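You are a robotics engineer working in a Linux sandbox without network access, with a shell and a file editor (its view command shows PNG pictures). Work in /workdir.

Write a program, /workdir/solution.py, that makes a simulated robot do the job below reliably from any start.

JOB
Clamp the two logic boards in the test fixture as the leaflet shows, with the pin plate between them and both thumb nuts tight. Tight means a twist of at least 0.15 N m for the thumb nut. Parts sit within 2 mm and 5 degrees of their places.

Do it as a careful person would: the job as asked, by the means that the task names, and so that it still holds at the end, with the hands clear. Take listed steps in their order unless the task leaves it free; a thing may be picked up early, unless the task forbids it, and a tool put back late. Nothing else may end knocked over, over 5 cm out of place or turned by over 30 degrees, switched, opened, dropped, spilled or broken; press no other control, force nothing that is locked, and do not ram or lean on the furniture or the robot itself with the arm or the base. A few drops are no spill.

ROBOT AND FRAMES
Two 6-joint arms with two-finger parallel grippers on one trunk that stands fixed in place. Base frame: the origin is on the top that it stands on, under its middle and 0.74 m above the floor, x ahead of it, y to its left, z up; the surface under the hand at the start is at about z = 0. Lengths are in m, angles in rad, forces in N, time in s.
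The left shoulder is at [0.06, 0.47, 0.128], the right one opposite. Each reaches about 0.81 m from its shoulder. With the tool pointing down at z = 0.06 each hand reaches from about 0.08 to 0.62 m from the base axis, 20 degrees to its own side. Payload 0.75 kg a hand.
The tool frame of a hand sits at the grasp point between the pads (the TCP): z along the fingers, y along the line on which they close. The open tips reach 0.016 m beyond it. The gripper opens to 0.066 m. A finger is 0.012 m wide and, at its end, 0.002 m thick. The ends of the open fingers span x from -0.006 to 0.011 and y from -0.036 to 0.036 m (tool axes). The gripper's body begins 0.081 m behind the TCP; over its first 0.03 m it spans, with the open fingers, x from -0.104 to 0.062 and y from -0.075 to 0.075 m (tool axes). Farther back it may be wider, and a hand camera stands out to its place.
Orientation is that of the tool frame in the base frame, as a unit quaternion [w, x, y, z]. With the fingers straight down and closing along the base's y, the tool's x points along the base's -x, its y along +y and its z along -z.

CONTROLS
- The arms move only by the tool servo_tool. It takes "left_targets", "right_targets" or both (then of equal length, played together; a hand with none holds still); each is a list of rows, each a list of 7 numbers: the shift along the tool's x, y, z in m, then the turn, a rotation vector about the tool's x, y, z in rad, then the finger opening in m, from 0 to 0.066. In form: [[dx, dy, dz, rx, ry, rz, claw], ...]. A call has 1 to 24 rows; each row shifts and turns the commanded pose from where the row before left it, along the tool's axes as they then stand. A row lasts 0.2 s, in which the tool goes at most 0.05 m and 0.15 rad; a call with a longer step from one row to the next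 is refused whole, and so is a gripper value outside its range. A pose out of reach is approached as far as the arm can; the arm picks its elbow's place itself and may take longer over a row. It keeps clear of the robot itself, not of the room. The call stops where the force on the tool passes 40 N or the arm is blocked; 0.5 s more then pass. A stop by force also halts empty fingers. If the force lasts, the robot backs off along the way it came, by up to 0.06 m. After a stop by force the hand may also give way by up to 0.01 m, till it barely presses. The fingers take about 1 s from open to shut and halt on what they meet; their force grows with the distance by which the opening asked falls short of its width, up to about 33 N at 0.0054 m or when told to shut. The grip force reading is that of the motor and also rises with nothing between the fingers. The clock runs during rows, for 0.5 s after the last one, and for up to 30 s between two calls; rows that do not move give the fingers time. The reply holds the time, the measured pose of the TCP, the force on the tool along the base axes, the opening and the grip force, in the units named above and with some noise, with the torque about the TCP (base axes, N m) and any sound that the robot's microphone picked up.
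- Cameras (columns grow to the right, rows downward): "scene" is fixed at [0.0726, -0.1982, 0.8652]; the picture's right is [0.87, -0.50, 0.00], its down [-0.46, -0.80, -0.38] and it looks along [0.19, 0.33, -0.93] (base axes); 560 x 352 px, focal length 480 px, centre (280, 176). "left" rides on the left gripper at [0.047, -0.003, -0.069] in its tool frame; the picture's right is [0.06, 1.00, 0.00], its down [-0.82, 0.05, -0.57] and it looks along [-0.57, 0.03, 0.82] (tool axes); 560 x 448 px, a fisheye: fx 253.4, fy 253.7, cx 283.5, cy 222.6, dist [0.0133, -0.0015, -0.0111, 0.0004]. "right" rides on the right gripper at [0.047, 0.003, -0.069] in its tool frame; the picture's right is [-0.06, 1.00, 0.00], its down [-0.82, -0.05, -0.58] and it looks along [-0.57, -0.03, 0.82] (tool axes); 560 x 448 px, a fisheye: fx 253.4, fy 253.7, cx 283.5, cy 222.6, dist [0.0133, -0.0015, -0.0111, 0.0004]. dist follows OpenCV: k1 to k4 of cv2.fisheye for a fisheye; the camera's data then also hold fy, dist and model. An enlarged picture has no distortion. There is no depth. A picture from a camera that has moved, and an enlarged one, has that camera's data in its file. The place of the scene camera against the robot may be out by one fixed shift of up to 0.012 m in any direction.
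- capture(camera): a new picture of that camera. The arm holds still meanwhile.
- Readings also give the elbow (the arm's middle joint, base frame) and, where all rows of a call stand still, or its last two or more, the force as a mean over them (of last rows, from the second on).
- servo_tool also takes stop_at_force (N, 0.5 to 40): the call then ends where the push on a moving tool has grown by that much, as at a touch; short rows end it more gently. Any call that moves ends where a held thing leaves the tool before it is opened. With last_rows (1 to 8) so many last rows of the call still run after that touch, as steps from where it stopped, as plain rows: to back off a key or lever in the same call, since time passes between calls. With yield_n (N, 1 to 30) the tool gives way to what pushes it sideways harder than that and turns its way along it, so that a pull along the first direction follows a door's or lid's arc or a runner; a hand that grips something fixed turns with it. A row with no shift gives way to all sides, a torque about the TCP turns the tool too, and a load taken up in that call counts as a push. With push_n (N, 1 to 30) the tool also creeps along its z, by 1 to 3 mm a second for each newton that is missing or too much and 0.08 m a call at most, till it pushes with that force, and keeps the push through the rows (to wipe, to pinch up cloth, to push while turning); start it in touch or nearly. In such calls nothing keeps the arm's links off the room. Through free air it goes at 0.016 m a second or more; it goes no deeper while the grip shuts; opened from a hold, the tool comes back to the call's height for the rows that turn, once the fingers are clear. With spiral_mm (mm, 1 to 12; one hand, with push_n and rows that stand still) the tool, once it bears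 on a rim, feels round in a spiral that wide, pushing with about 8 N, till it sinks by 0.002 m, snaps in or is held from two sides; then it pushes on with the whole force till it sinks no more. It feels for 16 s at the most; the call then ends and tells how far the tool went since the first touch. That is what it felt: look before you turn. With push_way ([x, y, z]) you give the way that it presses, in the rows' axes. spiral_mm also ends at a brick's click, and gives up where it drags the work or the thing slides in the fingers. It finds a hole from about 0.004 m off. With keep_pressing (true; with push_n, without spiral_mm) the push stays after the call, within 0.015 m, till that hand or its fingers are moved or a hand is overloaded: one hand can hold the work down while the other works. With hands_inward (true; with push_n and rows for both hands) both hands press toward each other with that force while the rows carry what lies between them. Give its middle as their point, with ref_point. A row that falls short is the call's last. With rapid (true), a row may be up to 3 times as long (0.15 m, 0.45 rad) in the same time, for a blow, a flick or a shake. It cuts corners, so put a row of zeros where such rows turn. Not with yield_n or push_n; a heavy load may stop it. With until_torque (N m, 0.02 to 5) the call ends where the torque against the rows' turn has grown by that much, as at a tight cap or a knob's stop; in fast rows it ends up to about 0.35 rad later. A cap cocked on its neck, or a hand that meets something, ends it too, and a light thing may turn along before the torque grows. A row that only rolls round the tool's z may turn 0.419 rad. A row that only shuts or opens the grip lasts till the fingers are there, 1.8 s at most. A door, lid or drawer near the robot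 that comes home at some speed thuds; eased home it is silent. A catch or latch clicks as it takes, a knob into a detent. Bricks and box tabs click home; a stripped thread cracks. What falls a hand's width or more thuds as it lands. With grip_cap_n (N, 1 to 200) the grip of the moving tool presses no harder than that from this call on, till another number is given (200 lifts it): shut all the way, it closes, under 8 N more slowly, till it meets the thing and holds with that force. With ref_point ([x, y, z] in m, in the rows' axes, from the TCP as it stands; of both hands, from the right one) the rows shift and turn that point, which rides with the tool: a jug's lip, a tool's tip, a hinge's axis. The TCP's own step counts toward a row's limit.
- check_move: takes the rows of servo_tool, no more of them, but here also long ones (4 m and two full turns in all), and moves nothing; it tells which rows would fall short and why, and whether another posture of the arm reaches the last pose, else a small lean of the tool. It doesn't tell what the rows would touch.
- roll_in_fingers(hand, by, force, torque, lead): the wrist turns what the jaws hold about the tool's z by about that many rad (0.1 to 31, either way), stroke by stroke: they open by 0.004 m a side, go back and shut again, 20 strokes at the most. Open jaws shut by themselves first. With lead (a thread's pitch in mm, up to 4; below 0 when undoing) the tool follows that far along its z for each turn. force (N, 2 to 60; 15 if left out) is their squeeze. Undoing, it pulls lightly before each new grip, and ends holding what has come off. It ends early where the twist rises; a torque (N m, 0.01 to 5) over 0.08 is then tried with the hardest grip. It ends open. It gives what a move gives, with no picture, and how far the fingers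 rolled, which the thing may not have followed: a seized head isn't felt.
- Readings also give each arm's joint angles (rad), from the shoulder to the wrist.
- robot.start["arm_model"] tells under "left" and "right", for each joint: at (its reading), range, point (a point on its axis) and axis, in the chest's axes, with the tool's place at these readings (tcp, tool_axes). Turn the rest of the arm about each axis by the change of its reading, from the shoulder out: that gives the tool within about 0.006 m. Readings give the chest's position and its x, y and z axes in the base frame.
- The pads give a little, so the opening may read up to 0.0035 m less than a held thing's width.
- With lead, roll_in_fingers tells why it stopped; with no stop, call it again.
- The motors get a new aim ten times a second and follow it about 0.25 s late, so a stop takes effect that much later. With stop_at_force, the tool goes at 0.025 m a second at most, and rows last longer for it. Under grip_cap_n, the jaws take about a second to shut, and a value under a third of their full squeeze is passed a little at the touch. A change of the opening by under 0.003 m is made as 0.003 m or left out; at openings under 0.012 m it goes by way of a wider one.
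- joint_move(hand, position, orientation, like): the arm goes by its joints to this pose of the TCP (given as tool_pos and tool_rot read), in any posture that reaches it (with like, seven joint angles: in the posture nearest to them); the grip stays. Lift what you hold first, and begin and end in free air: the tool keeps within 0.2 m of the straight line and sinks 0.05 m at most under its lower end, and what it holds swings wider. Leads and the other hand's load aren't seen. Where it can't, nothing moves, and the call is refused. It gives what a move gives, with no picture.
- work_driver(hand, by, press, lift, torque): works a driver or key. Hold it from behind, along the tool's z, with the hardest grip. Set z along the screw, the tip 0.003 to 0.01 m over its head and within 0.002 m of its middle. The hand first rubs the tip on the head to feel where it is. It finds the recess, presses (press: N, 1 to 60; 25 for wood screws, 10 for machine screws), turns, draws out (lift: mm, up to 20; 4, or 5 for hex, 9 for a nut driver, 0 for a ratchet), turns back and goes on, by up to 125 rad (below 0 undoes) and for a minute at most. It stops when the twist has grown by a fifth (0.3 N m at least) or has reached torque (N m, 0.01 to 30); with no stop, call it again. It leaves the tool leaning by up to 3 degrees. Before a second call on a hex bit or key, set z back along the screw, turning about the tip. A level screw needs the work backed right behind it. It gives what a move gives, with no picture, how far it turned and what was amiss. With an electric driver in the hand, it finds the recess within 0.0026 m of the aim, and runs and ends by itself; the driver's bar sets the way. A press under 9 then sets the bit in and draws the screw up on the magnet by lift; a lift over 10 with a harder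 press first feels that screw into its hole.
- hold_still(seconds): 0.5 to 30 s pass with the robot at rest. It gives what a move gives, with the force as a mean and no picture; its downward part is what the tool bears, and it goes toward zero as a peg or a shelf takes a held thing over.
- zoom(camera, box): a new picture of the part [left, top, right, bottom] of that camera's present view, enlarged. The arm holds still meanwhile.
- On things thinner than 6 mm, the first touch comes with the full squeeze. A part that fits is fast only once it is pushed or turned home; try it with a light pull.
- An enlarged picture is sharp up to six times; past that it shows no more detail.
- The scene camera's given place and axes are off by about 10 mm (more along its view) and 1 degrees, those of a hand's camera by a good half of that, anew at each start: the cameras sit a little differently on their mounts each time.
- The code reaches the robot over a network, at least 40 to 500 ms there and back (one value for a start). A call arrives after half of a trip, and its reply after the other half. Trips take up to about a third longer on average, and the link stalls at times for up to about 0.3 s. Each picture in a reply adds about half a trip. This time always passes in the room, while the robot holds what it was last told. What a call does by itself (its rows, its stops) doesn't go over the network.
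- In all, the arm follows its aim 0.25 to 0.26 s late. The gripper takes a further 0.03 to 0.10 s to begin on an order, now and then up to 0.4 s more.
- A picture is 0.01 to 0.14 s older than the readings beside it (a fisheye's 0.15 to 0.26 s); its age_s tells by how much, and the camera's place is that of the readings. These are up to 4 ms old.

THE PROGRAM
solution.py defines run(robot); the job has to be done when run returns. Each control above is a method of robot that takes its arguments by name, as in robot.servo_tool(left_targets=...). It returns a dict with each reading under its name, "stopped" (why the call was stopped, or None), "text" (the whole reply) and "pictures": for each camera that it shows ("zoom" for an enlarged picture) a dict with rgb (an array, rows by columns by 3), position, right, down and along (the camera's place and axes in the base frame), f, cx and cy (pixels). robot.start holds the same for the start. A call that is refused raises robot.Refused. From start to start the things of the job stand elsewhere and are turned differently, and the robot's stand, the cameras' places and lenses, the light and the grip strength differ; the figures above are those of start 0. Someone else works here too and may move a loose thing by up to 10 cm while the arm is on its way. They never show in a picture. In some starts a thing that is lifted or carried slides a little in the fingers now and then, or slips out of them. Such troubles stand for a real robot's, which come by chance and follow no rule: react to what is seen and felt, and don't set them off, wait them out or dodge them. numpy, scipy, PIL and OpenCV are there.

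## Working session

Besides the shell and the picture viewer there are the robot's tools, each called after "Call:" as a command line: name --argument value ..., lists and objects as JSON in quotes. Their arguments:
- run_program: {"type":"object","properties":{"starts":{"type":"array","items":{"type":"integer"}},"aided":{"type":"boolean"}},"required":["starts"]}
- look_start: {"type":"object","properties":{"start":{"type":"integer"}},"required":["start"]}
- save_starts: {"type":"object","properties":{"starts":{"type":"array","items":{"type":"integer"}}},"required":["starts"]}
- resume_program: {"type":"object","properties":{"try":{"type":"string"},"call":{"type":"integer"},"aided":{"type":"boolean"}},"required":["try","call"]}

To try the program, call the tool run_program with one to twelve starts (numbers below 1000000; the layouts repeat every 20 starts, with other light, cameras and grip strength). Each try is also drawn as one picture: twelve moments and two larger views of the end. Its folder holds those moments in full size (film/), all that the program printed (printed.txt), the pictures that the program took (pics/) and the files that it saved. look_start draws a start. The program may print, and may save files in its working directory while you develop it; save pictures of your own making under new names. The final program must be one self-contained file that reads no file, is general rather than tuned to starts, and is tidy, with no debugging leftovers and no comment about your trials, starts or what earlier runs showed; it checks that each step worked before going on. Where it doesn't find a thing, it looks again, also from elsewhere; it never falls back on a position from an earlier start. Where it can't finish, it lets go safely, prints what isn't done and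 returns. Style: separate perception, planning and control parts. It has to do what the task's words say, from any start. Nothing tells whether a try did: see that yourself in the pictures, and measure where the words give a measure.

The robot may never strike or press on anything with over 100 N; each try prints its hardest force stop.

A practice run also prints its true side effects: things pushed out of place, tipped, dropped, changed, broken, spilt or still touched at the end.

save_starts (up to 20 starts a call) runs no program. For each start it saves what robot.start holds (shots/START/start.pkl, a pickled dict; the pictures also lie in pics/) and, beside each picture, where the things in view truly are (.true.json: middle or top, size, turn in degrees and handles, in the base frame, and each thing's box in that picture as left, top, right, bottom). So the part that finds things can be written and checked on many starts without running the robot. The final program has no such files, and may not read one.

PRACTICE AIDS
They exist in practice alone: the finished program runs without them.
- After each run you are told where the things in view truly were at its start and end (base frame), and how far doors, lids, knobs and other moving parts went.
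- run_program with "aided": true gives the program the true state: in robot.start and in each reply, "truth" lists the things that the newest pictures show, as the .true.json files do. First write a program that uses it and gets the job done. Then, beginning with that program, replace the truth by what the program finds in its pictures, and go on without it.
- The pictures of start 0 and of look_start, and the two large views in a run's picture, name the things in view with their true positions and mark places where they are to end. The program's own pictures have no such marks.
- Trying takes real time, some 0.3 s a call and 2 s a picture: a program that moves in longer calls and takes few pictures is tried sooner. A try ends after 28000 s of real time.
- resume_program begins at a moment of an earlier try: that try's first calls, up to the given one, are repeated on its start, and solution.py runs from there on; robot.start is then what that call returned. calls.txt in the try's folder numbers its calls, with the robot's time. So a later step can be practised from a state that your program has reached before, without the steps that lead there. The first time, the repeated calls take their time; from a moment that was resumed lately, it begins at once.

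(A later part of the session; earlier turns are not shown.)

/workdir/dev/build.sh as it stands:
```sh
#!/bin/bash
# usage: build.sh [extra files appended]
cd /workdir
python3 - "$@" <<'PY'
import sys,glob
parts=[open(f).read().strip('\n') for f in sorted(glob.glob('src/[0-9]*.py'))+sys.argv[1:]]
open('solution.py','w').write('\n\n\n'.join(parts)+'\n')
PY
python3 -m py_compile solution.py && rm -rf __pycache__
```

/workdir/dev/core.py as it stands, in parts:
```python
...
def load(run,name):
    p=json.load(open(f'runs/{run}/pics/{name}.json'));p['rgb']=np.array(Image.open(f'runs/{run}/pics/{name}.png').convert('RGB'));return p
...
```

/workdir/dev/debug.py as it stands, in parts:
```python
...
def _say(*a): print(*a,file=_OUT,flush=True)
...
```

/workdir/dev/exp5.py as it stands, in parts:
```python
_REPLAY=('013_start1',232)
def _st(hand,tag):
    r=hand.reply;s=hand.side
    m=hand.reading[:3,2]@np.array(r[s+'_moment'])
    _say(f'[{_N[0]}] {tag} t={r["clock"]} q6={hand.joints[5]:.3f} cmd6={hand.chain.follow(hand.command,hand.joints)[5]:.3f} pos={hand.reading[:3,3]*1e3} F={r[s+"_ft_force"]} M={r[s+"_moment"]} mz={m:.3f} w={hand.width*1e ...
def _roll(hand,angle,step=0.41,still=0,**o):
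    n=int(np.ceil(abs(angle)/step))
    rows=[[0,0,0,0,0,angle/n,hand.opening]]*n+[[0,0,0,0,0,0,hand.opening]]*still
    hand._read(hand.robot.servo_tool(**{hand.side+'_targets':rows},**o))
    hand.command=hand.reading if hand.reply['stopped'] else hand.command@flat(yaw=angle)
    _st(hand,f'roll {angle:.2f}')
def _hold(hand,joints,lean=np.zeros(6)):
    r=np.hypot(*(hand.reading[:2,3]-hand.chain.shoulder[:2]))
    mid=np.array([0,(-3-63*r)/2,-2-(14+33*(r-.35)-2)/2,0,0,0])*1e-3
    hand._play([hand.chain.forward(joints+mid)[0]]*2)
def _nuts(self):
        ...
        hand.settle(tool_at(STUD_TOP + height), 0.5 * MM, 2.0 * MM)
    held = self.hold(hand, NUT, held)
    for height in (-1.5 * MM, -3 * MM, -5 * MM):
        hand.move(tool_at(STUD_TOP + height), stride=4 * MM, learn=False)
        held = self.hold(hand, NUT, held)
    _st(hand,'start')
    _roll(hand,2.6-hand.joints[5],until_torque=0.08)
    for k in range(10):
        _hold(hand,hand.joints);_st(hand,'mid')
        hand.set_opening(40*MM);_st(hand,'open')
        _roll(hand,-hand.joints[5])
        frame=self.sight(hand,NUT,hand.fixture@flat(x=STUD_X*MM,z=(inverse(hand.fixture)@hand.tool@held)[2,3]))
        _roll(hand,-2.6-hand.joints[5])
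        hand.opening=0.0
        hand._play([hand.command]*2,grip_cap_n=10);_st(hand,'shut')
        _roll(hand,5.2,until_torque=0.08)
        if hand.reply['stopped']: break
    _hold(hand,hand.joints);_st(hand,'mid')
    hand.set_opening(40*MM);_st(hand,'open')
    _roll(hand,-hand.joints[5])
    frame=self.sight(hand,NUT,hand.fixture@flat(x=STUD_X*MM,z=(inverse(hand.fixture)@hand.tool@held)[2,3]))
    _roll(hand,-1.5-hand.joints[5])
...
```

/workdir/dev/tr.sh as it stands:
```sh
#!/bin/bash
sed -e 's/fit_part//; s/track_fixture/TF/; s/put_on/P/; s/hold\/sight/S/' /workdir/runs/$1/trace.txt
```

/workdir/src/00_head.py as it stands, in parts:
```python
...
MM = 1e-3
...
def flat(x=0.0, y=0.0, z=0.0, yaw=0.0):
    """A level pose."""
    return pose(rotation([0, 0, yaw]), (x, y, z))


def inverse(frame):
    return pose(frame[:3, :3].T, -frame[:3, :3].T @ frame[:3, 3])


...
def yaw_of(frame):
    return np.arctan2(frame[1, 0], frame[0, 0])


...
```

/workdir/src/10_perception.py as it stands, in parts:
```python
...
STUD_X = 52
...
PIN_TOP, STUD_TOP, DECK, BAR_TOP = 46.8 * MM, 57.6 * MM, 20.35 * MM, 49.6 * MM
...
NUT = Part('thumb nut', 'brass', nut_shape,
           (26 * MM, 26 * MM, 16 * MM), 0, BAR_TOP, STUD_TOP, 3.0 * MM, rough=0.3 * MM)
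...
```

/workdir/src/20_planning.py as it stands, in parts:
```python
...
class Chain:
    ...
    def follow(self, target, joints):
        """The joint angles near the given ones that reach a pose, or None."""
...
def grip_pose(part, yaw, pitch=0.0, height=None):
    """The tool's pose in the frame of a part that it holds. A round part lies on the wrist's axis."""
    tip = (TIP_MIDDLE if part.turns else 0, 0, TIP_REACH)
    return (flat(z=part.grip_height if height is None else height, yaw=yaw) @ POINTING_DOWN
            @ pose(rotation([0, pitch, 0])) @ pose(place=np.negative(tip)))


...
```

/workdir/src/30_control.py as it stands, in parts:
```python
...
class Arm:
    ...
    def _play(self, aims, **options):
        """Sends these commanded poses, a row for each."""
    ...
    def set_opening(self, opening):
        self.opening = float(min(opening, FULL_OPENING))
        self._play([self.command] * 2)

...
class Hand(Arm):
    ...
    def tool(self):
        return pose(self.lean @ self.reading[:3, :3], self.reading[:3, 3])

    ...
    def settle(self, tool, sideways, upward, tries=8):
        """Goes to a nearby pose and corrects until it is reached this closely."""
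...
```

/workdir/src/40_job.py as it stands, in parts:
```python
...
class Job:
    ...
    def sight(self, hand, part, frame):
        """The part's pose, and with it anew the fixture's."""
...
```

```bash
cd /workdir; dev/tr.sh 014_start1 | sed -n '/=== live/,$p' | cut -c1-220
```

```text
=========== live
  #105 pic81@232 S: thumb nut [ 0.1 -0.  -0.1  0.1 -0.1  0. ] n=116 share=1.00
  #106 pic81@232 S:TF  [-0.   0.2  0.  -0.1  0.  -0.1] n=64 share=1.00
  == thumb nut in fixture [51.5 -0.5 55.3] tilt [ 0.1 -0.1] yaw -89.9 | fixture [208.6 -30.9   4.2] -87.1 lean [ 2.2  1.5 -0. ] | in hand [ 0.1 -0.  16.9]
[232] start t=259.6 q6=-1.954 cmd6=-1.956 pos=[210.5 -82.5  76.4] F=[0.2, -2.5, 6.6] M=[-0.14, 0.0, 0.0] mz=-0.005 w=24.6 g=28.4 stop=None
[233] roll 4.55 t=270.8 q6=2.595 cmd6=2.598 pos=[210.9 -83.   74.7] F=[-1.1, 0.6, 4.9] M=[-0.02, -0.01, 0.03] mz=-0.030 w=24.4 g=27.8 stop=None
[234] mid t=271.8 q6=2.595 cmd6=2.595 pos=[210.9 -83.   74.7] F=[0.0, -0.6, -6.6] M=[0.14, -0.11, 0.0] mz=0.009 w=24.4 g=28.2 stop=None
[235] r opening (0.04,) -> 40.5 g 0.1
[235] open t=273.0 q6=2.600 cmd6=2.595 pos=[210.9 -83.1  74.8] F=[-0.5, -0.8, -0.6] M=[0.03, 0.04, 0.01] mz=-0.011 w=40.5 g=0.1 stop=None
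[236] roll -2.60 t=275.3 q6=-0.000 cmd6=-0.004 pos=[210.6 -82.8  75. ] F=[0.1, -0.1, 0.6] M=[-0.02, 0.02, -0.01] mz=0.009 w=40.5 g=0.0 stop=None
  #107 pic82@237 sight: thumb nut [ 0.1 -0.3  0.5  0.1 -0.9 -0. ] n=143 share=0.85
  #108 pic82@237 sight:TF  [ 0.8  0.1 -0.   0.5 -0.3 -0. ] n=36 share=0.97
  == thumb nut in fixture [51.6  0.1 54.1] tilt [-0.6  0.4] yaw 0.1 | fixture [208.1 -31.4   4.5] -87.2 lean [ 2.5  2.  -0. ] | in hand [ 0.1 -0.3 16.4]
[238] roll -2.60 t=277.8 q6=-2.598 cmd6=-2.604 pos=[210.7 -83.1  75.2] F=[-0.6, -0.3, 0.0] M=[0.08, -0.05, 0.03] mz=-0.025 w=40.5 g=0.0 stop=None
[239] shut t=280.0 q6=-2.602 cmd6=-2.604 pos=[210.3 -83.2  75.1] F=[-1.3, -0.9, -0.1] M=[-0.01, 0.07, -0.03] mz=0.027 w=24.8 g=8.4 stop=None
[240] roll 5.20 t=285.2 q6=2.592 cmd6=2.596 pos=[210.8 -83.5  74.8] F=[-0.9, -2.4, 0.5] M=[0.07, -0.02, 0.01] mz=-0.007 w=24.4 g=8.4 stop=None
[241] mid t=286.2 q6=2.597 cmd6=2.592 pos=[210.7 -83.5  74.8] F=[-0.1, 0.5, 0.3] M=[-0.01, 0.04, 0.0] mz=-0.002 w=24.4 g=8.0 stop=None
[242] r opening (0.04,) -> 40.5 g 0.0
[242] open t=287.4 q6=2.593 cmd6=2.592 pos=[210.6 -83.8  75. ] F=[0.3, -0.6, 0.5] M=[0.08, -0.04, 0.03] mz=-0.026 w=40.5 g=0.0 stop=None
[243] roll -2.59 t=289.6 q6=0.002 cmd6=-0.001 pos=[211.  -82.6  75.1] F=[0.1, 0.7, -0.8] M=[0.01, -0.02, -0.04] mz=0.041 w=40.5 g=0.1 stop=None
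  #109 pic83@244 sight: thumb nut [-0.8  0.2 -0.8  0.  -0.6  0. ] n=141 share=0.84
  #110 pic83@244 sight:TF  [-0.2 -0.6 -0.2  0.2 -0.   0.5] n=36 share=1.00
  == thumb nut in fixture [51.5  0.4 53.1] tilt [-0.6  0.2] yaw -0.5 | fixture [207.3 -31.1   4.3] -86.6 lean [ 2.5  2.2 -0. ] | in hand [ 0.   0.1 17.7]
[245] roll -2.60 t=291.9 q6=-2.593 cmd6=-2.603 pos=[211.2 -82.6  75.2] F=[0.4, -0.3, 0.4] M=[0.01, 0.02, -0.01] mz=0.009 w=40.5 g=0.1 stop=None
[246] shut t=294.2 q6=-2.597 cmd6=-2.603 pos=[210.9 -82.4  75.2] F=[-0.4, 1.7, -1.1] M=[-0.02, -0.03, 0.01] mz=-0.009 w=24.4 g=8.1 stop=None
[247] roll 5.20 t=297.5 q6=2.587 cmd6=2.597 pos=[210.6 -82.4  74.7] F=[0.7, 1.4, 0.5] M=[-0.03, 0.0, 0.06] mz=-0.061 w=24.4 g=7.8 stop=None
[248] mid t=298.5 q6=2.593 cmd6=2.587 pos=[210.6 -82.4  74.7] F=[0.1, -2.2, -0.2] M=[0.07, -0.05, 0.0] mz=0.004 w=24.4 g=8.1 stop=None
[249] r opening (0.04,) -> 40.5 g 0.0
[249] open t=299.7 q6=2.593 cmd6=2.587 pos=[210.6 -82.6  74.9] F=[-0.9, -1.5, -0.6] M=[0.07, -0.03, 0.02] mz=-0.017 w=40.5 g=0.0 stop=None
[250] roll -2.59 t=301.7 q6=0.006 cmd6=-0.006 pos=[210.4 -82.9  75.5] F=[0.4, -1.2, -0.3] M=[-0.02, 0.02, 0.0] mz=-0.001 w=40.5 g=0.1 stop=None
  #111 pic84@251 sight: thumb nut [-0.1  0.3 -1.6 -0.5 -0.5  0. ] n=154 share=0.92
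  #112 pic84@251 sight:TF  [ 0.4  0.3  0.1  0.  -0.1 -0.2] n=40 share=1.00
  == thumb nut in fixture [51.6  0.2 52.6] tilt [-0.5  0.5] yaw 0.2 | fixture [207.5 -31.4   4.5] -86.8 lean [ 2.6  2.2 -0. ] | in hand [-0.1 -0.4 18.5]
[252] roll -2.61 t=304.0 q6=-2.607 cmd6=-2.612 pos=[210.8 -82.6  75.7] F=[0.0, -0.1, -0.3] M=[0.02, 0.02, -0.03] mz=0.030 w=40.5 g=0.0 stop=None
[253] shut t=306.2 q6=-2.606 cmd6=-2.612 pos=[210.8 -82.7  75.7] F=[0.5, -0.6, 0.8] M=[0.11, -0.03, 0.06] mz=-0.055 w=24.6 g=8.7 stop=None
[254] roll 5.20 t=309.4 q6=2.580 cmd6=2.588 pos=[210.5 -82.6  75.4] F=[0.4, 0.8, 0.5] M=[-0.08, 0.07, 0.03] mz=-0.036 w=24.4 g=7.8 stop=None
[255] mid t=310.4 q6=2.580 cmd6=2.580 pos=[210.5 -82.6  75.4] F=[-1.0, 0.5, -0.9] M=[0.07, -0.03, -0.02] mz=0.024 w=24.4 g=8.0 stop=None
[256] r opening (0.04,) -> 40.5 g 0.1
[256] open t=311.6 q6=2.580 cmd6=2.580 pos=[211.  -82.8  75.5] F=[0.1, -0.3, -0.3] M=[-0.01, 0.05, -0.01] mz=0.007 w=40.5 g=0.1 stop=None
[257] roll -2.58 t=313.6 q6=0.010 cmd6=-0.000 pos=[210.7 -82.7  75.6] F=[0.1, -0.1, -0.4] M=[0.02, -0.03, -0.01] mz=0.012 w=40.5 g=0.0 stop=None
  #113 pic85@258 sight: thumb nut [-0.3  0.1 -2.5 -0.6 -0.6  0. ] n=149 share=0.89
  #114 pic85@258 sight:TF  [-0.  -0.4 -0.1 -0.1  0.   0.3] n=37 share=1.00
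  == thumb nut in fixture [51.8  0.1 51.9] tilt [-0.7  0.5] yaw -0.3 | fixture [207.2 -31.4   4.3] -86.5 lean [ 2.5  2.1 -0. ] | in hand [ 0.4 -0.  19.4]
[259] roll -2.61 t=315.9 q6=-2.603 cmd6=-2.610 pos=[210.7 -82.4  75.8] F=[-1.1, 0.3, -0.7] M=[0.02, -0.01, 0.01] mz=-0.009 w=40.5 g=0.0 stop=None
[260] shut t=318.5 q6=-2.604 cmd6=-2.610 pos=[211.  -82.6  75.9] F=[-0.3, -0.5, -0.4] M=[0.07, -0.05, -0.04] mz=0.044 w=24.8 g=8.5 stop=None
[261] roll 5.20 t=322.2 q6=2.589 cmd6=2.590 pos=[210.4 -82.3  75.5] F=[0.8, 0.9, 0.3] M=[-0.01, 0.07, 0.02] mz=-0.023 w=24.6 g=8.1 stop=None
[262] mid t=323.2 q6=2.589 cmd6=2.589 pos=[210.4 -82.3  75.5] F=[0.9, 0.4, -0.7] M=[0.02, 0.07, 0.02] mz=-0.022 w=24.6 g=8.1 stop=None
[263] r opening (0.04,) -> 39.6 g 0.0
[263] open t=324.5 q6=2.588 cmd6=2.589 pos=[210.2 -82.6  75.6] F=[-0.8, -1.4, -1.6] M=[0.06, -0.08, 0.05] mz=-0.044 w=39.6 g=0.0 stop=None
[264] roll -2.59 t=326.5 q6=0.006 cmd6=0.001 pos=[210.4 -82.5  75.8] F=[-0.3, -0.6, 0.0] M=[0.08, -0.03, 0.05] mz=-0.046 w=39.6 g=0.1 stop=None
  #115 pic86@265 sight: thumb nut [-0.   0.1 -3.7 -0.5 -0.6 -0. ] n=150 share=0.89
  #116 pic86@265 sight:TF  [ 0.6 -0.5 -0.2  0.  -0.3  0.4] n=40 share=1.00
  == thumb nut in fixture [51.6  0.2 50.8] tilt [-0.3  0.5] yaw -0.4 | fixture [206.8 -31.7   4.4] -86.2 lean [ 2.8  2.1 -0. ] | in hand [ 0.7 -0.4 20.6]
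[266] roll -2.61 t=328.9 q6=-2.601 cmd6=-2.606 pos=[210.6 -82.3  75.9] F=[-0.3, -1.1, -0.9] M=[0.04, -0.04, 0.02] mz=-0.017 w=39.6 g=0.0 stop=None
[267] shut t=330.9 q6=-2.606 cmd6=-2.606 pos=[211.5 -82.4  76.1] F=[0.5, -0.3, 0.0] M=[0.09, -0.04, 0.03] mz=-0.025 w=24.8 g=8.1 stop=None
[268] roll 5.20 t=335.4 q6=2.594 cmd6=2.594 pos=[210.6 -81.9  75.5] F=[0.3, -0.5, -0.2] M=[0.13, 0.02, -0.01] mz=0.013 w=24.6 g=7.8 stop=None
[269] mid t=336.4 q6=2.594 cmd6=2.594 pos=[210.5 -81.9  75.5] F=[0.4, -1.4, 0.1] M=[0.03, 0.03, 0.04] mz=-0.040 w=24.6 g=7.3 stop=None
[270] r opening (0.04,) -> 39.8 g 0.1
[270] open t=337.6 q6=2.596 cmd6=2.594 pos=[210.5 -81.8  76.8] F=[-0.3, -2.5, -1.0] M=[0.06, -0.07, 0.0] mz=0.005 w=39.8 g=0.1 stop=None
[271] roll -2.60 t=339.6 q6=0.007 cmd6=-0.001 pos=[210.7 -81.7  77. ] F=[-0.3, 0.0, -0.3] M=[-0.04, 0.01, -0.01] mz=0.008 w=39.8 g=0.0 stop=None
  #117 pic87@272 sight: thumb nut [-0.6  0.4 -5.8 -0.5 -0.3  0. ] n=149 share=0.89
  #118 pic87@272 sight:TF  [-0.4  0.2  0.4 -0.1  0.3  0. ] n=46 share=1.00
  == thumb nut in fixture [51.6  0.2 49.8] tilt [-0.6  0.4] yaw -0.0 | fixture [207.1 -31.7   4.5] -86.1 lean [ 2.5  2.  -0. ] | in hand [ 1.4 -0.6 22.7]
[273] roll -2.61 t=341.9 q6=-2.601 cmd6=-2.609 pos=[210.9 -81.4  77. ] F=[-0.4, -1.5, 1.1] M=[-0.02, -0.03, -0.03] mz=0.031 w=39.8 g=0.0 stop=None
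[274] shut t=343.9 q6=-2.605 cmd6=-2.609 pos=[211.9 -81.9  76.9] F=[0.0, -1.2, 0.3] M=[-0.03, -0.02, 0.04] mz=-0.040 w=24.8 g=7.7 stop=None
[275] roll 5.20 t=347.5 q6=2.587 cmd6=2.591 pos=[210.7 -82.8  75.9] F=[-0.2, -1.0, 1.7] M=[-0.13, 0.02, 0.04] mz=-0.045 w=24.4 g=8.3 stop=None
[276] mid t=348.6 q6=2.587 cmd6=2.587 pos=[210.7 -82.8  76. ] F=[0.1, 0.7, 0.7] M=[0.04, -0.05, 0.02] mz=-0.016 w=24.4 g=8.9 stop=None
[277] r opening (0.04,) -> 40.5 g 0.1
[277] open t=349.8 q6=2.586 cmd6=2.587 pos=[210.6 -83.2  76.1] F=[0.1, -0.6, -1.8] M=[0.06, -0.05, 0.03] mz=-0.026 w=40.5 g=0.1 stop=None
[278] roll -2.59 t=351.8 q6=0.015 cmd6=0.001 pos=[210.7 -82.8  76.2] F=[-0.5, 0.3, -1.4] M=[0.0, 0.01, -0.02] mz=0.020 w=40.5 g=0.1 stop=None
  #119 pic88@279 sight: thumb nut [-1.9  0.9 -7.8 -0.   0.6  0.1] n=93 share=0.55
  #120 pic88@279 sight:TF  [-0.   0.6 -0.4  0.2 -0.1 -0.6] n=40 share=1.00
  == thumb nut in fixture [50.2  1.  47.3] tilt [0.7 0.2] yaw 0.8 | fixture [207.4 -31.5   4.2] -86.8 lean [ 2.6  2.2 -0. ] | in hand [-1.4 -0.3 24.7]
[280] roll -2.62 t=354.2 q6=-2.606 cmd6=-2.614 pos=[211.2 -82.1  76.5] F=[0.2, -1.3, -0.4] M=[0.03, 0.0, -0.02] mz=0.021 w=40.5 g=0.0 stop=None
[281] shut t=356.4 q6=-2.612 cmd6=-2.614 pos=[211.3 -82.2  76.6] F=[-0.6, 1.4, 0.0] M=[0.0, -0.04, -0.02] mz=0.022 w=24.6 g=8.0 stop=None
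[282]  TEXT ['stopped in row 11 (right hand): the torque grew by the amount asked; the commanded pose is now the measured one']
[282] roll 5.20 t=359.9 q6=0.920 cmd6=0.920 pos=[205.  -84.2  75.2] F=[-2.2, -4.2, 2.2] M=[0.02, -0.02, -0.1] mz=0.101 w=23.7 g=7.6 stop=stopped in row 11 (right hand): the torque grew by the amount asked; the commanded 
[283] mid t=361.0 q6=0.914 cmd6=0.920 pos=[205.  -84.2  75.2] F=[-2.1, -2.7, -5.8] M=[-0.06, 0.07, -0.07] mz=0.064 w=23.7 g=7.9 stop=None
[284] r opening (0.04,) -> 39.8 g 0.1
[284] open t=362.2 q6=0.908 cmd6=0.920 pos=[209.  -83.4  76.4] F=[0.4, 1.1, -1.2] M=[-0.08, 0.01, -0.03] mz=0.027 w=39.8 g=0.1 stop=None
[285] roll -0.91 t=363.4 q6=0.001 cmd6=0.012 pos=[209.9 -82.3  77.8] F=[1.0, 1.6, -1.1] M=[0.0, 0.01, 0.0] mz=-0.000 w=39.8 g=0.1 stop=None
  #121 pic89@286 sight: thumb nut [ -5.5   3.3 -11.1   0.3  -0.1   0. ] n=54 share=0.32
  #122 pic89@286 sight:TF  [-0.4 -0.3  0.3 -0.1  0.1  0.4] n=43 share=1.00
  == thumb nut in fixture [46.8  3.2 45.4] tilt [-0.2 -0.4] yaw -0.4 | fixture [207.3 -31.3   4.4] -86.4 lean [ 2.5  2.1 -0. ] | in hand [-5.4 -2.  28. ]
[287] roll -1.50 t=365.0 q6=-1.500 cmd6=-1.489 pos=[210.6 -81.5  79.3] F=[0.0, 0.8, -0.9] M=[0.04, 0.0, -0.03] mz=0.031 w=39.8 g=0.0 stop=None
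[288] shut t=366.6 q6=-1.502 cmd6=-1.489 pos=[210.1 -82.6  79.5] F=[-1.7, -1.1, -0.4] M=[0.02, 0.03, 0.0] mz=-0.001 w=24.6 g=28.1 stop=None
[289] roll 0.03 t=368.0 q6=-1.488 cmd6=-1.459 pos=[210.2 -82.6  79.5] F=[0.1, -1.1, -0.4] M=[-0.14, 0.06, 0.12] mz=-0.127 w=24.6 g=27.8 stop=None
[290] roll 0.03 t=369.4 q6=-1.458 cmd6=-1.429 pos=[210.3 -82.6  79.5] F=[0.4, -0.7, -0.1] M=[-0.15, 0.09, 0.09] mz=-0.099 w=24.6 g=28.2 stop=None
[291] roll 0.03 t=370.9 q6=-1.427 cmd6=-1.399 pos=[210.1 -82.5  79.6] F=[0.4, -1.2, 0.4] M=[-0.11, 0.0, 0.09] mz=-0.094 w=24.4 g=28.0 stop=None
[292] roll 0.03 t=372.2 q6=-1.398 cmd6=-1.369 pos=[209.9 -82.3  79.6] F=[0.2, 0.5, 0.3] M=[-0.16, 0.0, 0.1] mz=-0.105 w=24.4 g=28.1 stop=None
[293] roll 0.03 t=373.7 q6=-1.357 cmd6=-1.339 pos=[209.7 -82.2  79.6] F=[0.8, -2.4, 0.3] M=[-0.18, 0.1, 0.0] mz=-0.010 w=24.2 g=27.9 stop=None
[294] roll 0.03 t=375.1 q6=-1.332 cmd6=-1.309 pos=[209.6 -81.6  79.3] F=[0.8, -0.4, -0.4] M=[-0.13, 0.04, 0.05] mz=-0.056 w=24.2 g=28.0 stop=None
[295] roll 0.03 t=376.5 q6=-1.307 cmd6=-1.279 pos=[209.8 -81.7  79.4] F=[-0.1, -2.7, -1.7] M=[0.1, -0.08, 0.11] mz=-0.103 w=24.2 g=28.0 stop=None
[296] roll 0.03 t=377.9 q6=-1.281 cmd6=-1.249 pos=[210.  -81.9  79.4] F=[0.3, 1.1, 0.4] M=[-0.15, 0.0, 0.11] mz=-0.115 w=23.9 g=27.7 stop=None
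[297] roll 0.03 t=379.3 q6=-1.256 cmd6=-1.219 pos=[210.4 -82.3  79.4] F=[1.1, -0.5, 0.4] M=[-0.05, -0.07, 0.13] mz=-0.128 w=23.9 g=27.7 stop=None
[298] roll 0.03 t=380.8 q6=-1.233 cmd6=-1.189 pos=[210.5 -82.4  79.4] F=[-0.3, -1.9, -0.6] M=[-0.11, -0.09, 0.22] mz=-0.220 w=23.9 g=27.9 stop=None
[299] roll 0.03 t=382.2 q6=-1.206 cmd6=-1.159 pos=[210.6 -82.5  79.4] F=[0.4, -0.2, -0.1] M=[-0.09, -0.03, 0.25] mz=-0.251 w=23.9 g=27.5 stop=None
[300] roll 0.03 t=383.6 q6=-1.183 cmd6=-1.129 pos=[210.7 -82.5  79.4] F=[0.4, -1.5, 0.1] M=[-0.11, -0.02, 0.26] mz=-0.263 w=23.9 g=28.2 stop=None
[301] roll 0.03 t=385.0 q6=-1.156 cmd6=-1.099 pos=[210.8 -82.6  79.4] F=[-0.2, -1.1, -0.1] M=[-0.08, -0.02, 0.28] mz=-0.281 w=23.9 g=27.9 stop=None
[302] roll 0.03 t=386.4 q6=-1.124 cmd6=-1.069 pos=[210.9 -82.7  79.4] F=[-0.5, -0.9, -0.1] M=[-0.06, -0.01, 0.27] mz=-0.271 w=23.9 g=28.2 stop=None
[303] roll 0.03 t=387.8 q6=-1.099 cmd6=-1.039 pos=[210.9 -82.8  79.4] F=[1.4, -0.2, -0.1] M=[-0.04, -0.04, 0.32] mz=-0.319 w=23.9 g=27.9 stop=None
[304] roll 0.03 t=389.2 q6=-1.057 cmd6=-1.009 pos=[211.1 -82.7  79.6] F=[0.3, -1.2, -0.2] M=[-0.17, 0.14, 0.27] mz=-0.282 w=23.9 g=27.8 stop=None
[305] roll 0.03 t=390.7 q6=-1.029 cmd6=-0.979 pos=[211.2 -82.9  79.6] F=[1.5, 0.7, 0.3] M=[-0.07, 0.06, 0.25] mz=-0.255 w=23.9 g=28.4 stop=None
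[306] roll 0.03 t=392.1 q6=-1.001 cmd6=-0.949 pos=[211.3 -83.1  79.6] F=[0.5, -1.8, 0.0] M=[-0.05, -0.01, 0.3] mz=-0.301 w=24.2 g=28.0 stop=None
[307] roll 0.03 t=393.5 q6=-0.972 cmd6=-0.919 pos=[211.5 -83.4  79.7] F=[-0.2, -2.3, 0.7] M=[-0.08, 0.09, 0.29] mz=-0.296 w=24.2 g=27.6 stop=None
[308] roll 0.03 t=394.9 q6=-0.940 cmd6=-0.889 pos=[211.6 -83.6  79.7] F=[1.2, -1.5, 0.2] M=[-0.11, 0.04, 0.25] mz=-0.255 w=24.2 g=27.8 stop=None
[309] roll 0.10 t=396.3 q6=-0.819 cmd6=-0.789 pos=[211.9 -84.9  79.9] F=[0.9, -4.0, -0.2] M=[-0.12, 0.06, 0.1] mz=-0.107 w=24.2 g=28.3 stop=None
[310] roll 0.10 t=397.8 q6=-0.728 cmd6=-0.689 pos=[211.9 -86.   79.6] F=[-0.5, -5.8, 3.0] M=[-0.22, 0.14, 0.18] mz=-0.195 w=23.7 g=27.8 stop=None
[311] roll 0.10 t=399.2 q6=-0.632 cmd6=-0.589 pos=[211.9 -86.9  79.7] F=[-0.4, -6.5, 1.3] M=[-0.19, 0.11, 0.28] mz=-0.292 w=23.7 g=27.8 stop=None
[312] roll 0.10 t=400.6 q6=-0.507 cmd6=-0.489 pos=[212.1 -88.2  79.7] F=[-2.5, -10.2, 1.9] M=[-0.27, 0.01, 0.02] mz=-0.029 w=22.5 g=28.1 stop=None
[313] roll 0.10 t=402.0 q6=-0.416 cmd6=-0.389 pos=[212.3 -88.6  79.9] F=[-2.7, -13.6, 4.3] M=[-0.23, 0.16, 0.11] mz=-0.127 w=21.6 g=28.1 stop=None
[314] roll 0.10 t=403.4 q6=-0.322 cmd6=-0.289 pos=[211.7 -89.6  79.9] F=[-2.9, -11.8, 3.7] M=[-0.25, 0.13, 0.18] mz=-0.195 w=20.9 g=28.0 stop=None
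[315]  TEXT ['stopped in row 4 (right hand): the held thing left the tool; the commanded pose is now the measured one']
[315] roll 0.10 t=405.3 q6=-0.206 cmd6=-0.206 pos=[216.  -92.5  80.3] F=[-0.6, 0.0, 2.5] M=[0.03, 0.0, 0.02] mz=-0.019 w=0.0 g=22.4 stop=stopped in row 4 (right hand): the held thing left the tool; the commanded pose is 
[316] roll 0.10 t=406.7 q6=-0.110 cmd6=-0.106 pos=[215.9 -92.6  80.4] F=[-1.5, -0.9, 0.7] M=[0.03, -0.03, 0.02] mz=-0.017 w=0.0 g=22.0 stop=None
[317] roll 0.10 t=408.1 q6=-0.009 cmd6=-0.006 pos=[215.6 -92.7  80.4] F=[-0.6, -2.6, -0.2] M=[0.05, -0.04, 0.03] mz=-0.025 w=0.0 g=21.5 stop=None
[318] roll 0.10 t=409.5 q6=0.084 cmd6=0.094 pos=[215.3 -92.6  80.5] F=[-0.3, -0.2, 0.4] M=[0.03, -0.04, 0.01] mz=-0.006 w=0.0 g=21.5 stop=None
[319] r opening (0.04,) -> 38.6 g 0.0
[319] open t=411.1 q6=0.081 cmd6=0.094 pos=[ 232.4 -102.6   81.3] F=[4.2, -7.3, 4.8] M=[-0.04, 0.12, 0.08] mz=-0.092 w=38.6 g=0.0 stop=None
  #123 pic90@320 sight: thumb nut [ -5.6   4.9 -11.8   0.   -0.1   0. ] n=41 share=0.85
  #124 pic90@320 sight:TF  [ 0.3 -0.2  0.2 -0.  -0.  -0.5] n=4 share=0.11
  == thumb nut in fixture [46.1  5.5 48.1] tilt [-0.1 -0. ] yaw 0.5 | fixture [207.1 -31.6   4.5] -86.8 lean [ 2.5  2.1 -0. ] | in hand [-16.4  27.3  27.4]
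```

View /workdir/runs/014_start1/film.png

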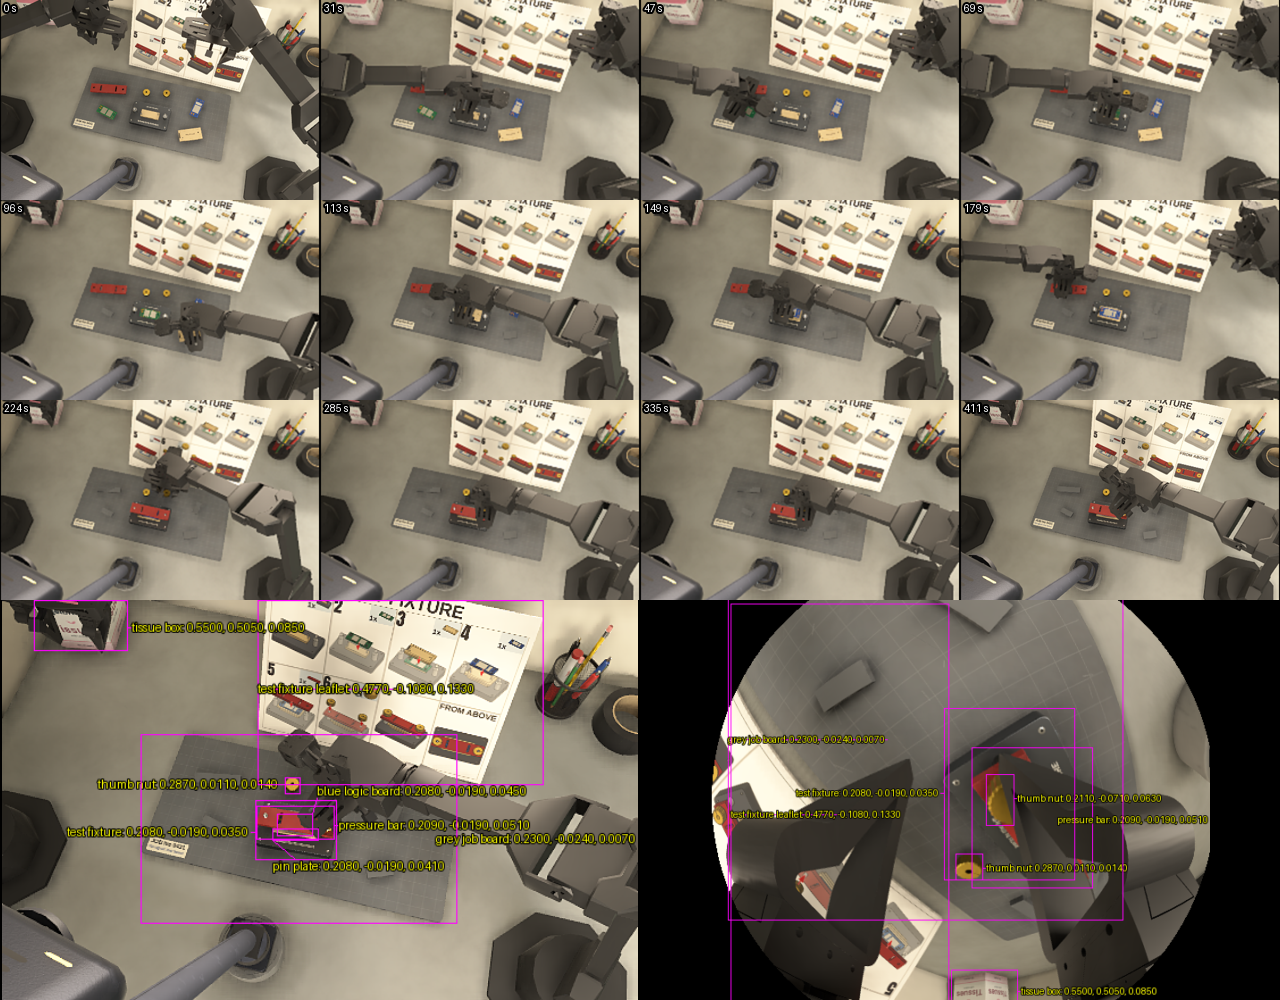

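```bash
cd /workdir; python3 - <<'EOF'
s=open('dev/exp5.py').read()
s=s.replace("_REPLAY=('013_start1',232)","_REPLAY=('014_start1',272)")
s=s.replace("        _roll(hand,-2.6-hand.joints[5])\n","        if k==5: break\n        _roll(hand,-2.6-hand.joints[5])\n")
i=s.index("    _hold(hand,hand.joints);_st(hand,'mid')\n    hand.set_opening(40*MM);_st(hand,'open')\n    _roll(hand,-hand.joints[5])\n    frame=self.sight(hand,NUT,hand.fixture@flat(x=STUD_X*MM,z=(inverse(hand.fixture)@hand.tool@held)[2,3]))\n    _roll(hand,-1.5")
s=s[:i]+'''    def truth():
        t=hand.robot.capture(camera='scene').get('truth')
        t2=hand.robot.capture(camera='right').get('truth')
        _say('   TRUTH',[e for e in (t2 or []) if 'nut' in str(e)[:60] or 'fixture' in str(e)[:40] and 'leaf' not in str(e)[:60]])
    def truth():
        t2=hand.robot.capture(camera='right').get('truth')
        _say('   TRUTH',[(e.get('name'),e.get('middle'),[v for k,v in e.items() if 'turn' in k]) for e in t2 if e.get('name') in ('thumb nut','test fixture','pressure bar')])
    def centre(frame):
        t=flat(*frame[:2,3],hand.fixture[2,3]+BAR_TOP,yaw_of(hand.tool))@grip_pose(NUT,0)
        hand.settle(t,0.7*MM,0.8*MM);_hold(hand,hand.joints)
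    centre(frame)
    frame=self.sight(hand,NUT,hand.fixture@flat(x=STUD_X*MM,z=BAR_TOP))
    truth()
    _roll(hand,-2.6-hand.joints[5])
    hand.opening=0.0
    hand._play([hand.command]*2,grip_cap_n=200);_st(hand,'shut')
    for k in range(14):
        _roll(hand,0.37,step=0.1,still=3)
        if hand.chain.follow(hand.command,hand.joints)[5]-hand.joints[5]>0.02: break
    truth()
    _hold(hand,hand.joints)
    hand.set_opening(40*MM);_st(hand,'open')
    _roll(hand,-hand.joints[5])
    frame=self.sight(hand,NUT,hand.fixture@flat(x=STUD_X*MM,z=BAR_TOP))
    centre(frame)
    _roll(hand,-2.6-hand.joints[5])
    hand.opening=0.0
    hand._play([hand.command]*2);_st(hand,'shut')
    n=0
    for k in range(80):
        lag=hand.chain.follow(hand.command,hand.joints)[5]-hand.joints[5]
        _roll(hand,0.2 if lag<0.018 and not n else 0.04,step=0.1,still=3)
        if lag>=0.018 or n: n+=1;truth()
        if hand.reply['stopped'] or hand.joints[5]>2.6 or n>30: break
    _hold(hand,hand.joints)
    hand.set_opening(40*MM);_st(hand,'open')
    truth()
Job.nuts=_nuts
'''
open('dev/exp5.py','w').write(s)
EOF
dev/build.sh dev/debug.py dev/exp5.py; python3 -c "
import json;print(json.load(open('/workdir/shots/1/pics/000_scene.true.json')))" | cut -c1-600
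```

```text
{'time_s': 0.0, 'things': [{'name': 'green logic board', 'centre': [0.185, 0.125, 0.016], 'size': [0.068, 0.03, 0.004], 'yaw': -104.0, 'tilt': 0, 'foot_top_z': [0.014, 0.018], 'box': [168, 184, 205, 211]}, {'name': 'pin plate', 'centre': [0.172, -0.17, 0.017], 'size': [0.076, 0.038, 0.006], 'yaw': -69.0, 'tilt': 0, 'foot_top_z': [0.014, 0.02], 'box': [312, 224, 355, 249]}, {'name': 'blue logic board', 'centre': [0.272, -0.175, 0.016], 'size': [0.068, 0.03, 0.004], 'yaw': -12.0, 'tilt': 0, 'foot_top_z': [0.014, 0.018], 'box': [332, 172, 359, 208]}, {'name': 'pressure bar', 'centre': [0.27, 0.14
```

```bash
cd /workdir; sed -i "s/e.get('middle'),\[v for k,v in e.items() if 'turn' in k\]/e.get('centre'),e.get('yaw')/; s/e.get('name'),/e.get('name')[-7:],/; s/for e in t2 if/for e in (t2['things'] if isinstance(t2,dict) else t2) if/" dev/exp5.py; grep -n TRUTH dev/exp5.py; dev/build.sh dev/debug.py dev/exp5.py
```

```text
49:        _say('   TRUTH',[e for e in (t2 or []) if 'nut' in str(e)[:60] or 'fixture' in str(e)[:40] and 'leaf' not in str(e)[:60]])
52:        _say('   TRUTH',[(e.get('name')[-7:],e.get('centre'),e.get('yaw')) for e in (t2['things'] if isinstance(t2,dict) else t2) if e.get('name') in ('thumb nut','test fixture','pressure bar')])
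```

Call:
resume_program --try "014_start1" --call 272 --aided true

```text
start 1: the program ran to its end; ended at 482 s after 116 calls; force stops 0; side effects: none; picture: runs/015_start1/film.png
truly, at the start (base frame, m): green logic board middle [0.185, 0.125, 0.016], turned -104.0 degrees; pin plate middle [0.172, -0.17, 0.017], turned -69.0 degrees; blue logic board middle [0.272, -0.175, 0.016], turned -12.0 degrees; pressure bar middle [0.27, 0.145, 0.018], turned -81.0 degrees; thumb nut middle [0.287, 0.01, 0.014], turned 124.0 degrees; thumb nut middle [0.3, -0.06, 0.014], turned 90.0 degrees; test fixture leaflet middle [0.477, -0.108, 0.133], turned -92.0 degrees; test fixture middle [0.205, -0.025, 0.035], turned -90.0 degrees; grey job board middle [0.23, -0.025, 0.007], turned -90.0 degrees; pencil middle [0.553, -0.419, 0.089], turned -29.0 degrees; pen middle [0.556, -0.45, 0.075], turned 29.0 degrees; marker pen middle [0.583, -0.418, 0.072], turned 17.0 degrees; pen middle [0.605, -0.421, 0.075], turned -152.0 degrees
truly, at the end (base frame, m): pin plate middle [0.204, -0.035, 0.041], turned -92.0 degrees; blue logic board middle [0.204, -0.035, 0.045], turned -92.0 degrees; pressure bar middle [0.205, -0.035, 0.052], turned -92.0 degrees; thumb nut middle [0.287, 0.009, 0.014], turned 124.0 degrees; thumb nut middle [0.203, -0.086, 0.063], turned 176.0 degrees; test fixture middle [0.205, -0.034, 0.035], turned -92.0 degrees; grey job board middle [0.23, -0.026, 0.007], turned -90.0 degrees; test fixture leaflet middle [0.477, -0.108, 0.133], turned -92.0 degrees; tissue box middle [0.55, 0.505, 0.085], turned -82.0 degrees
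```

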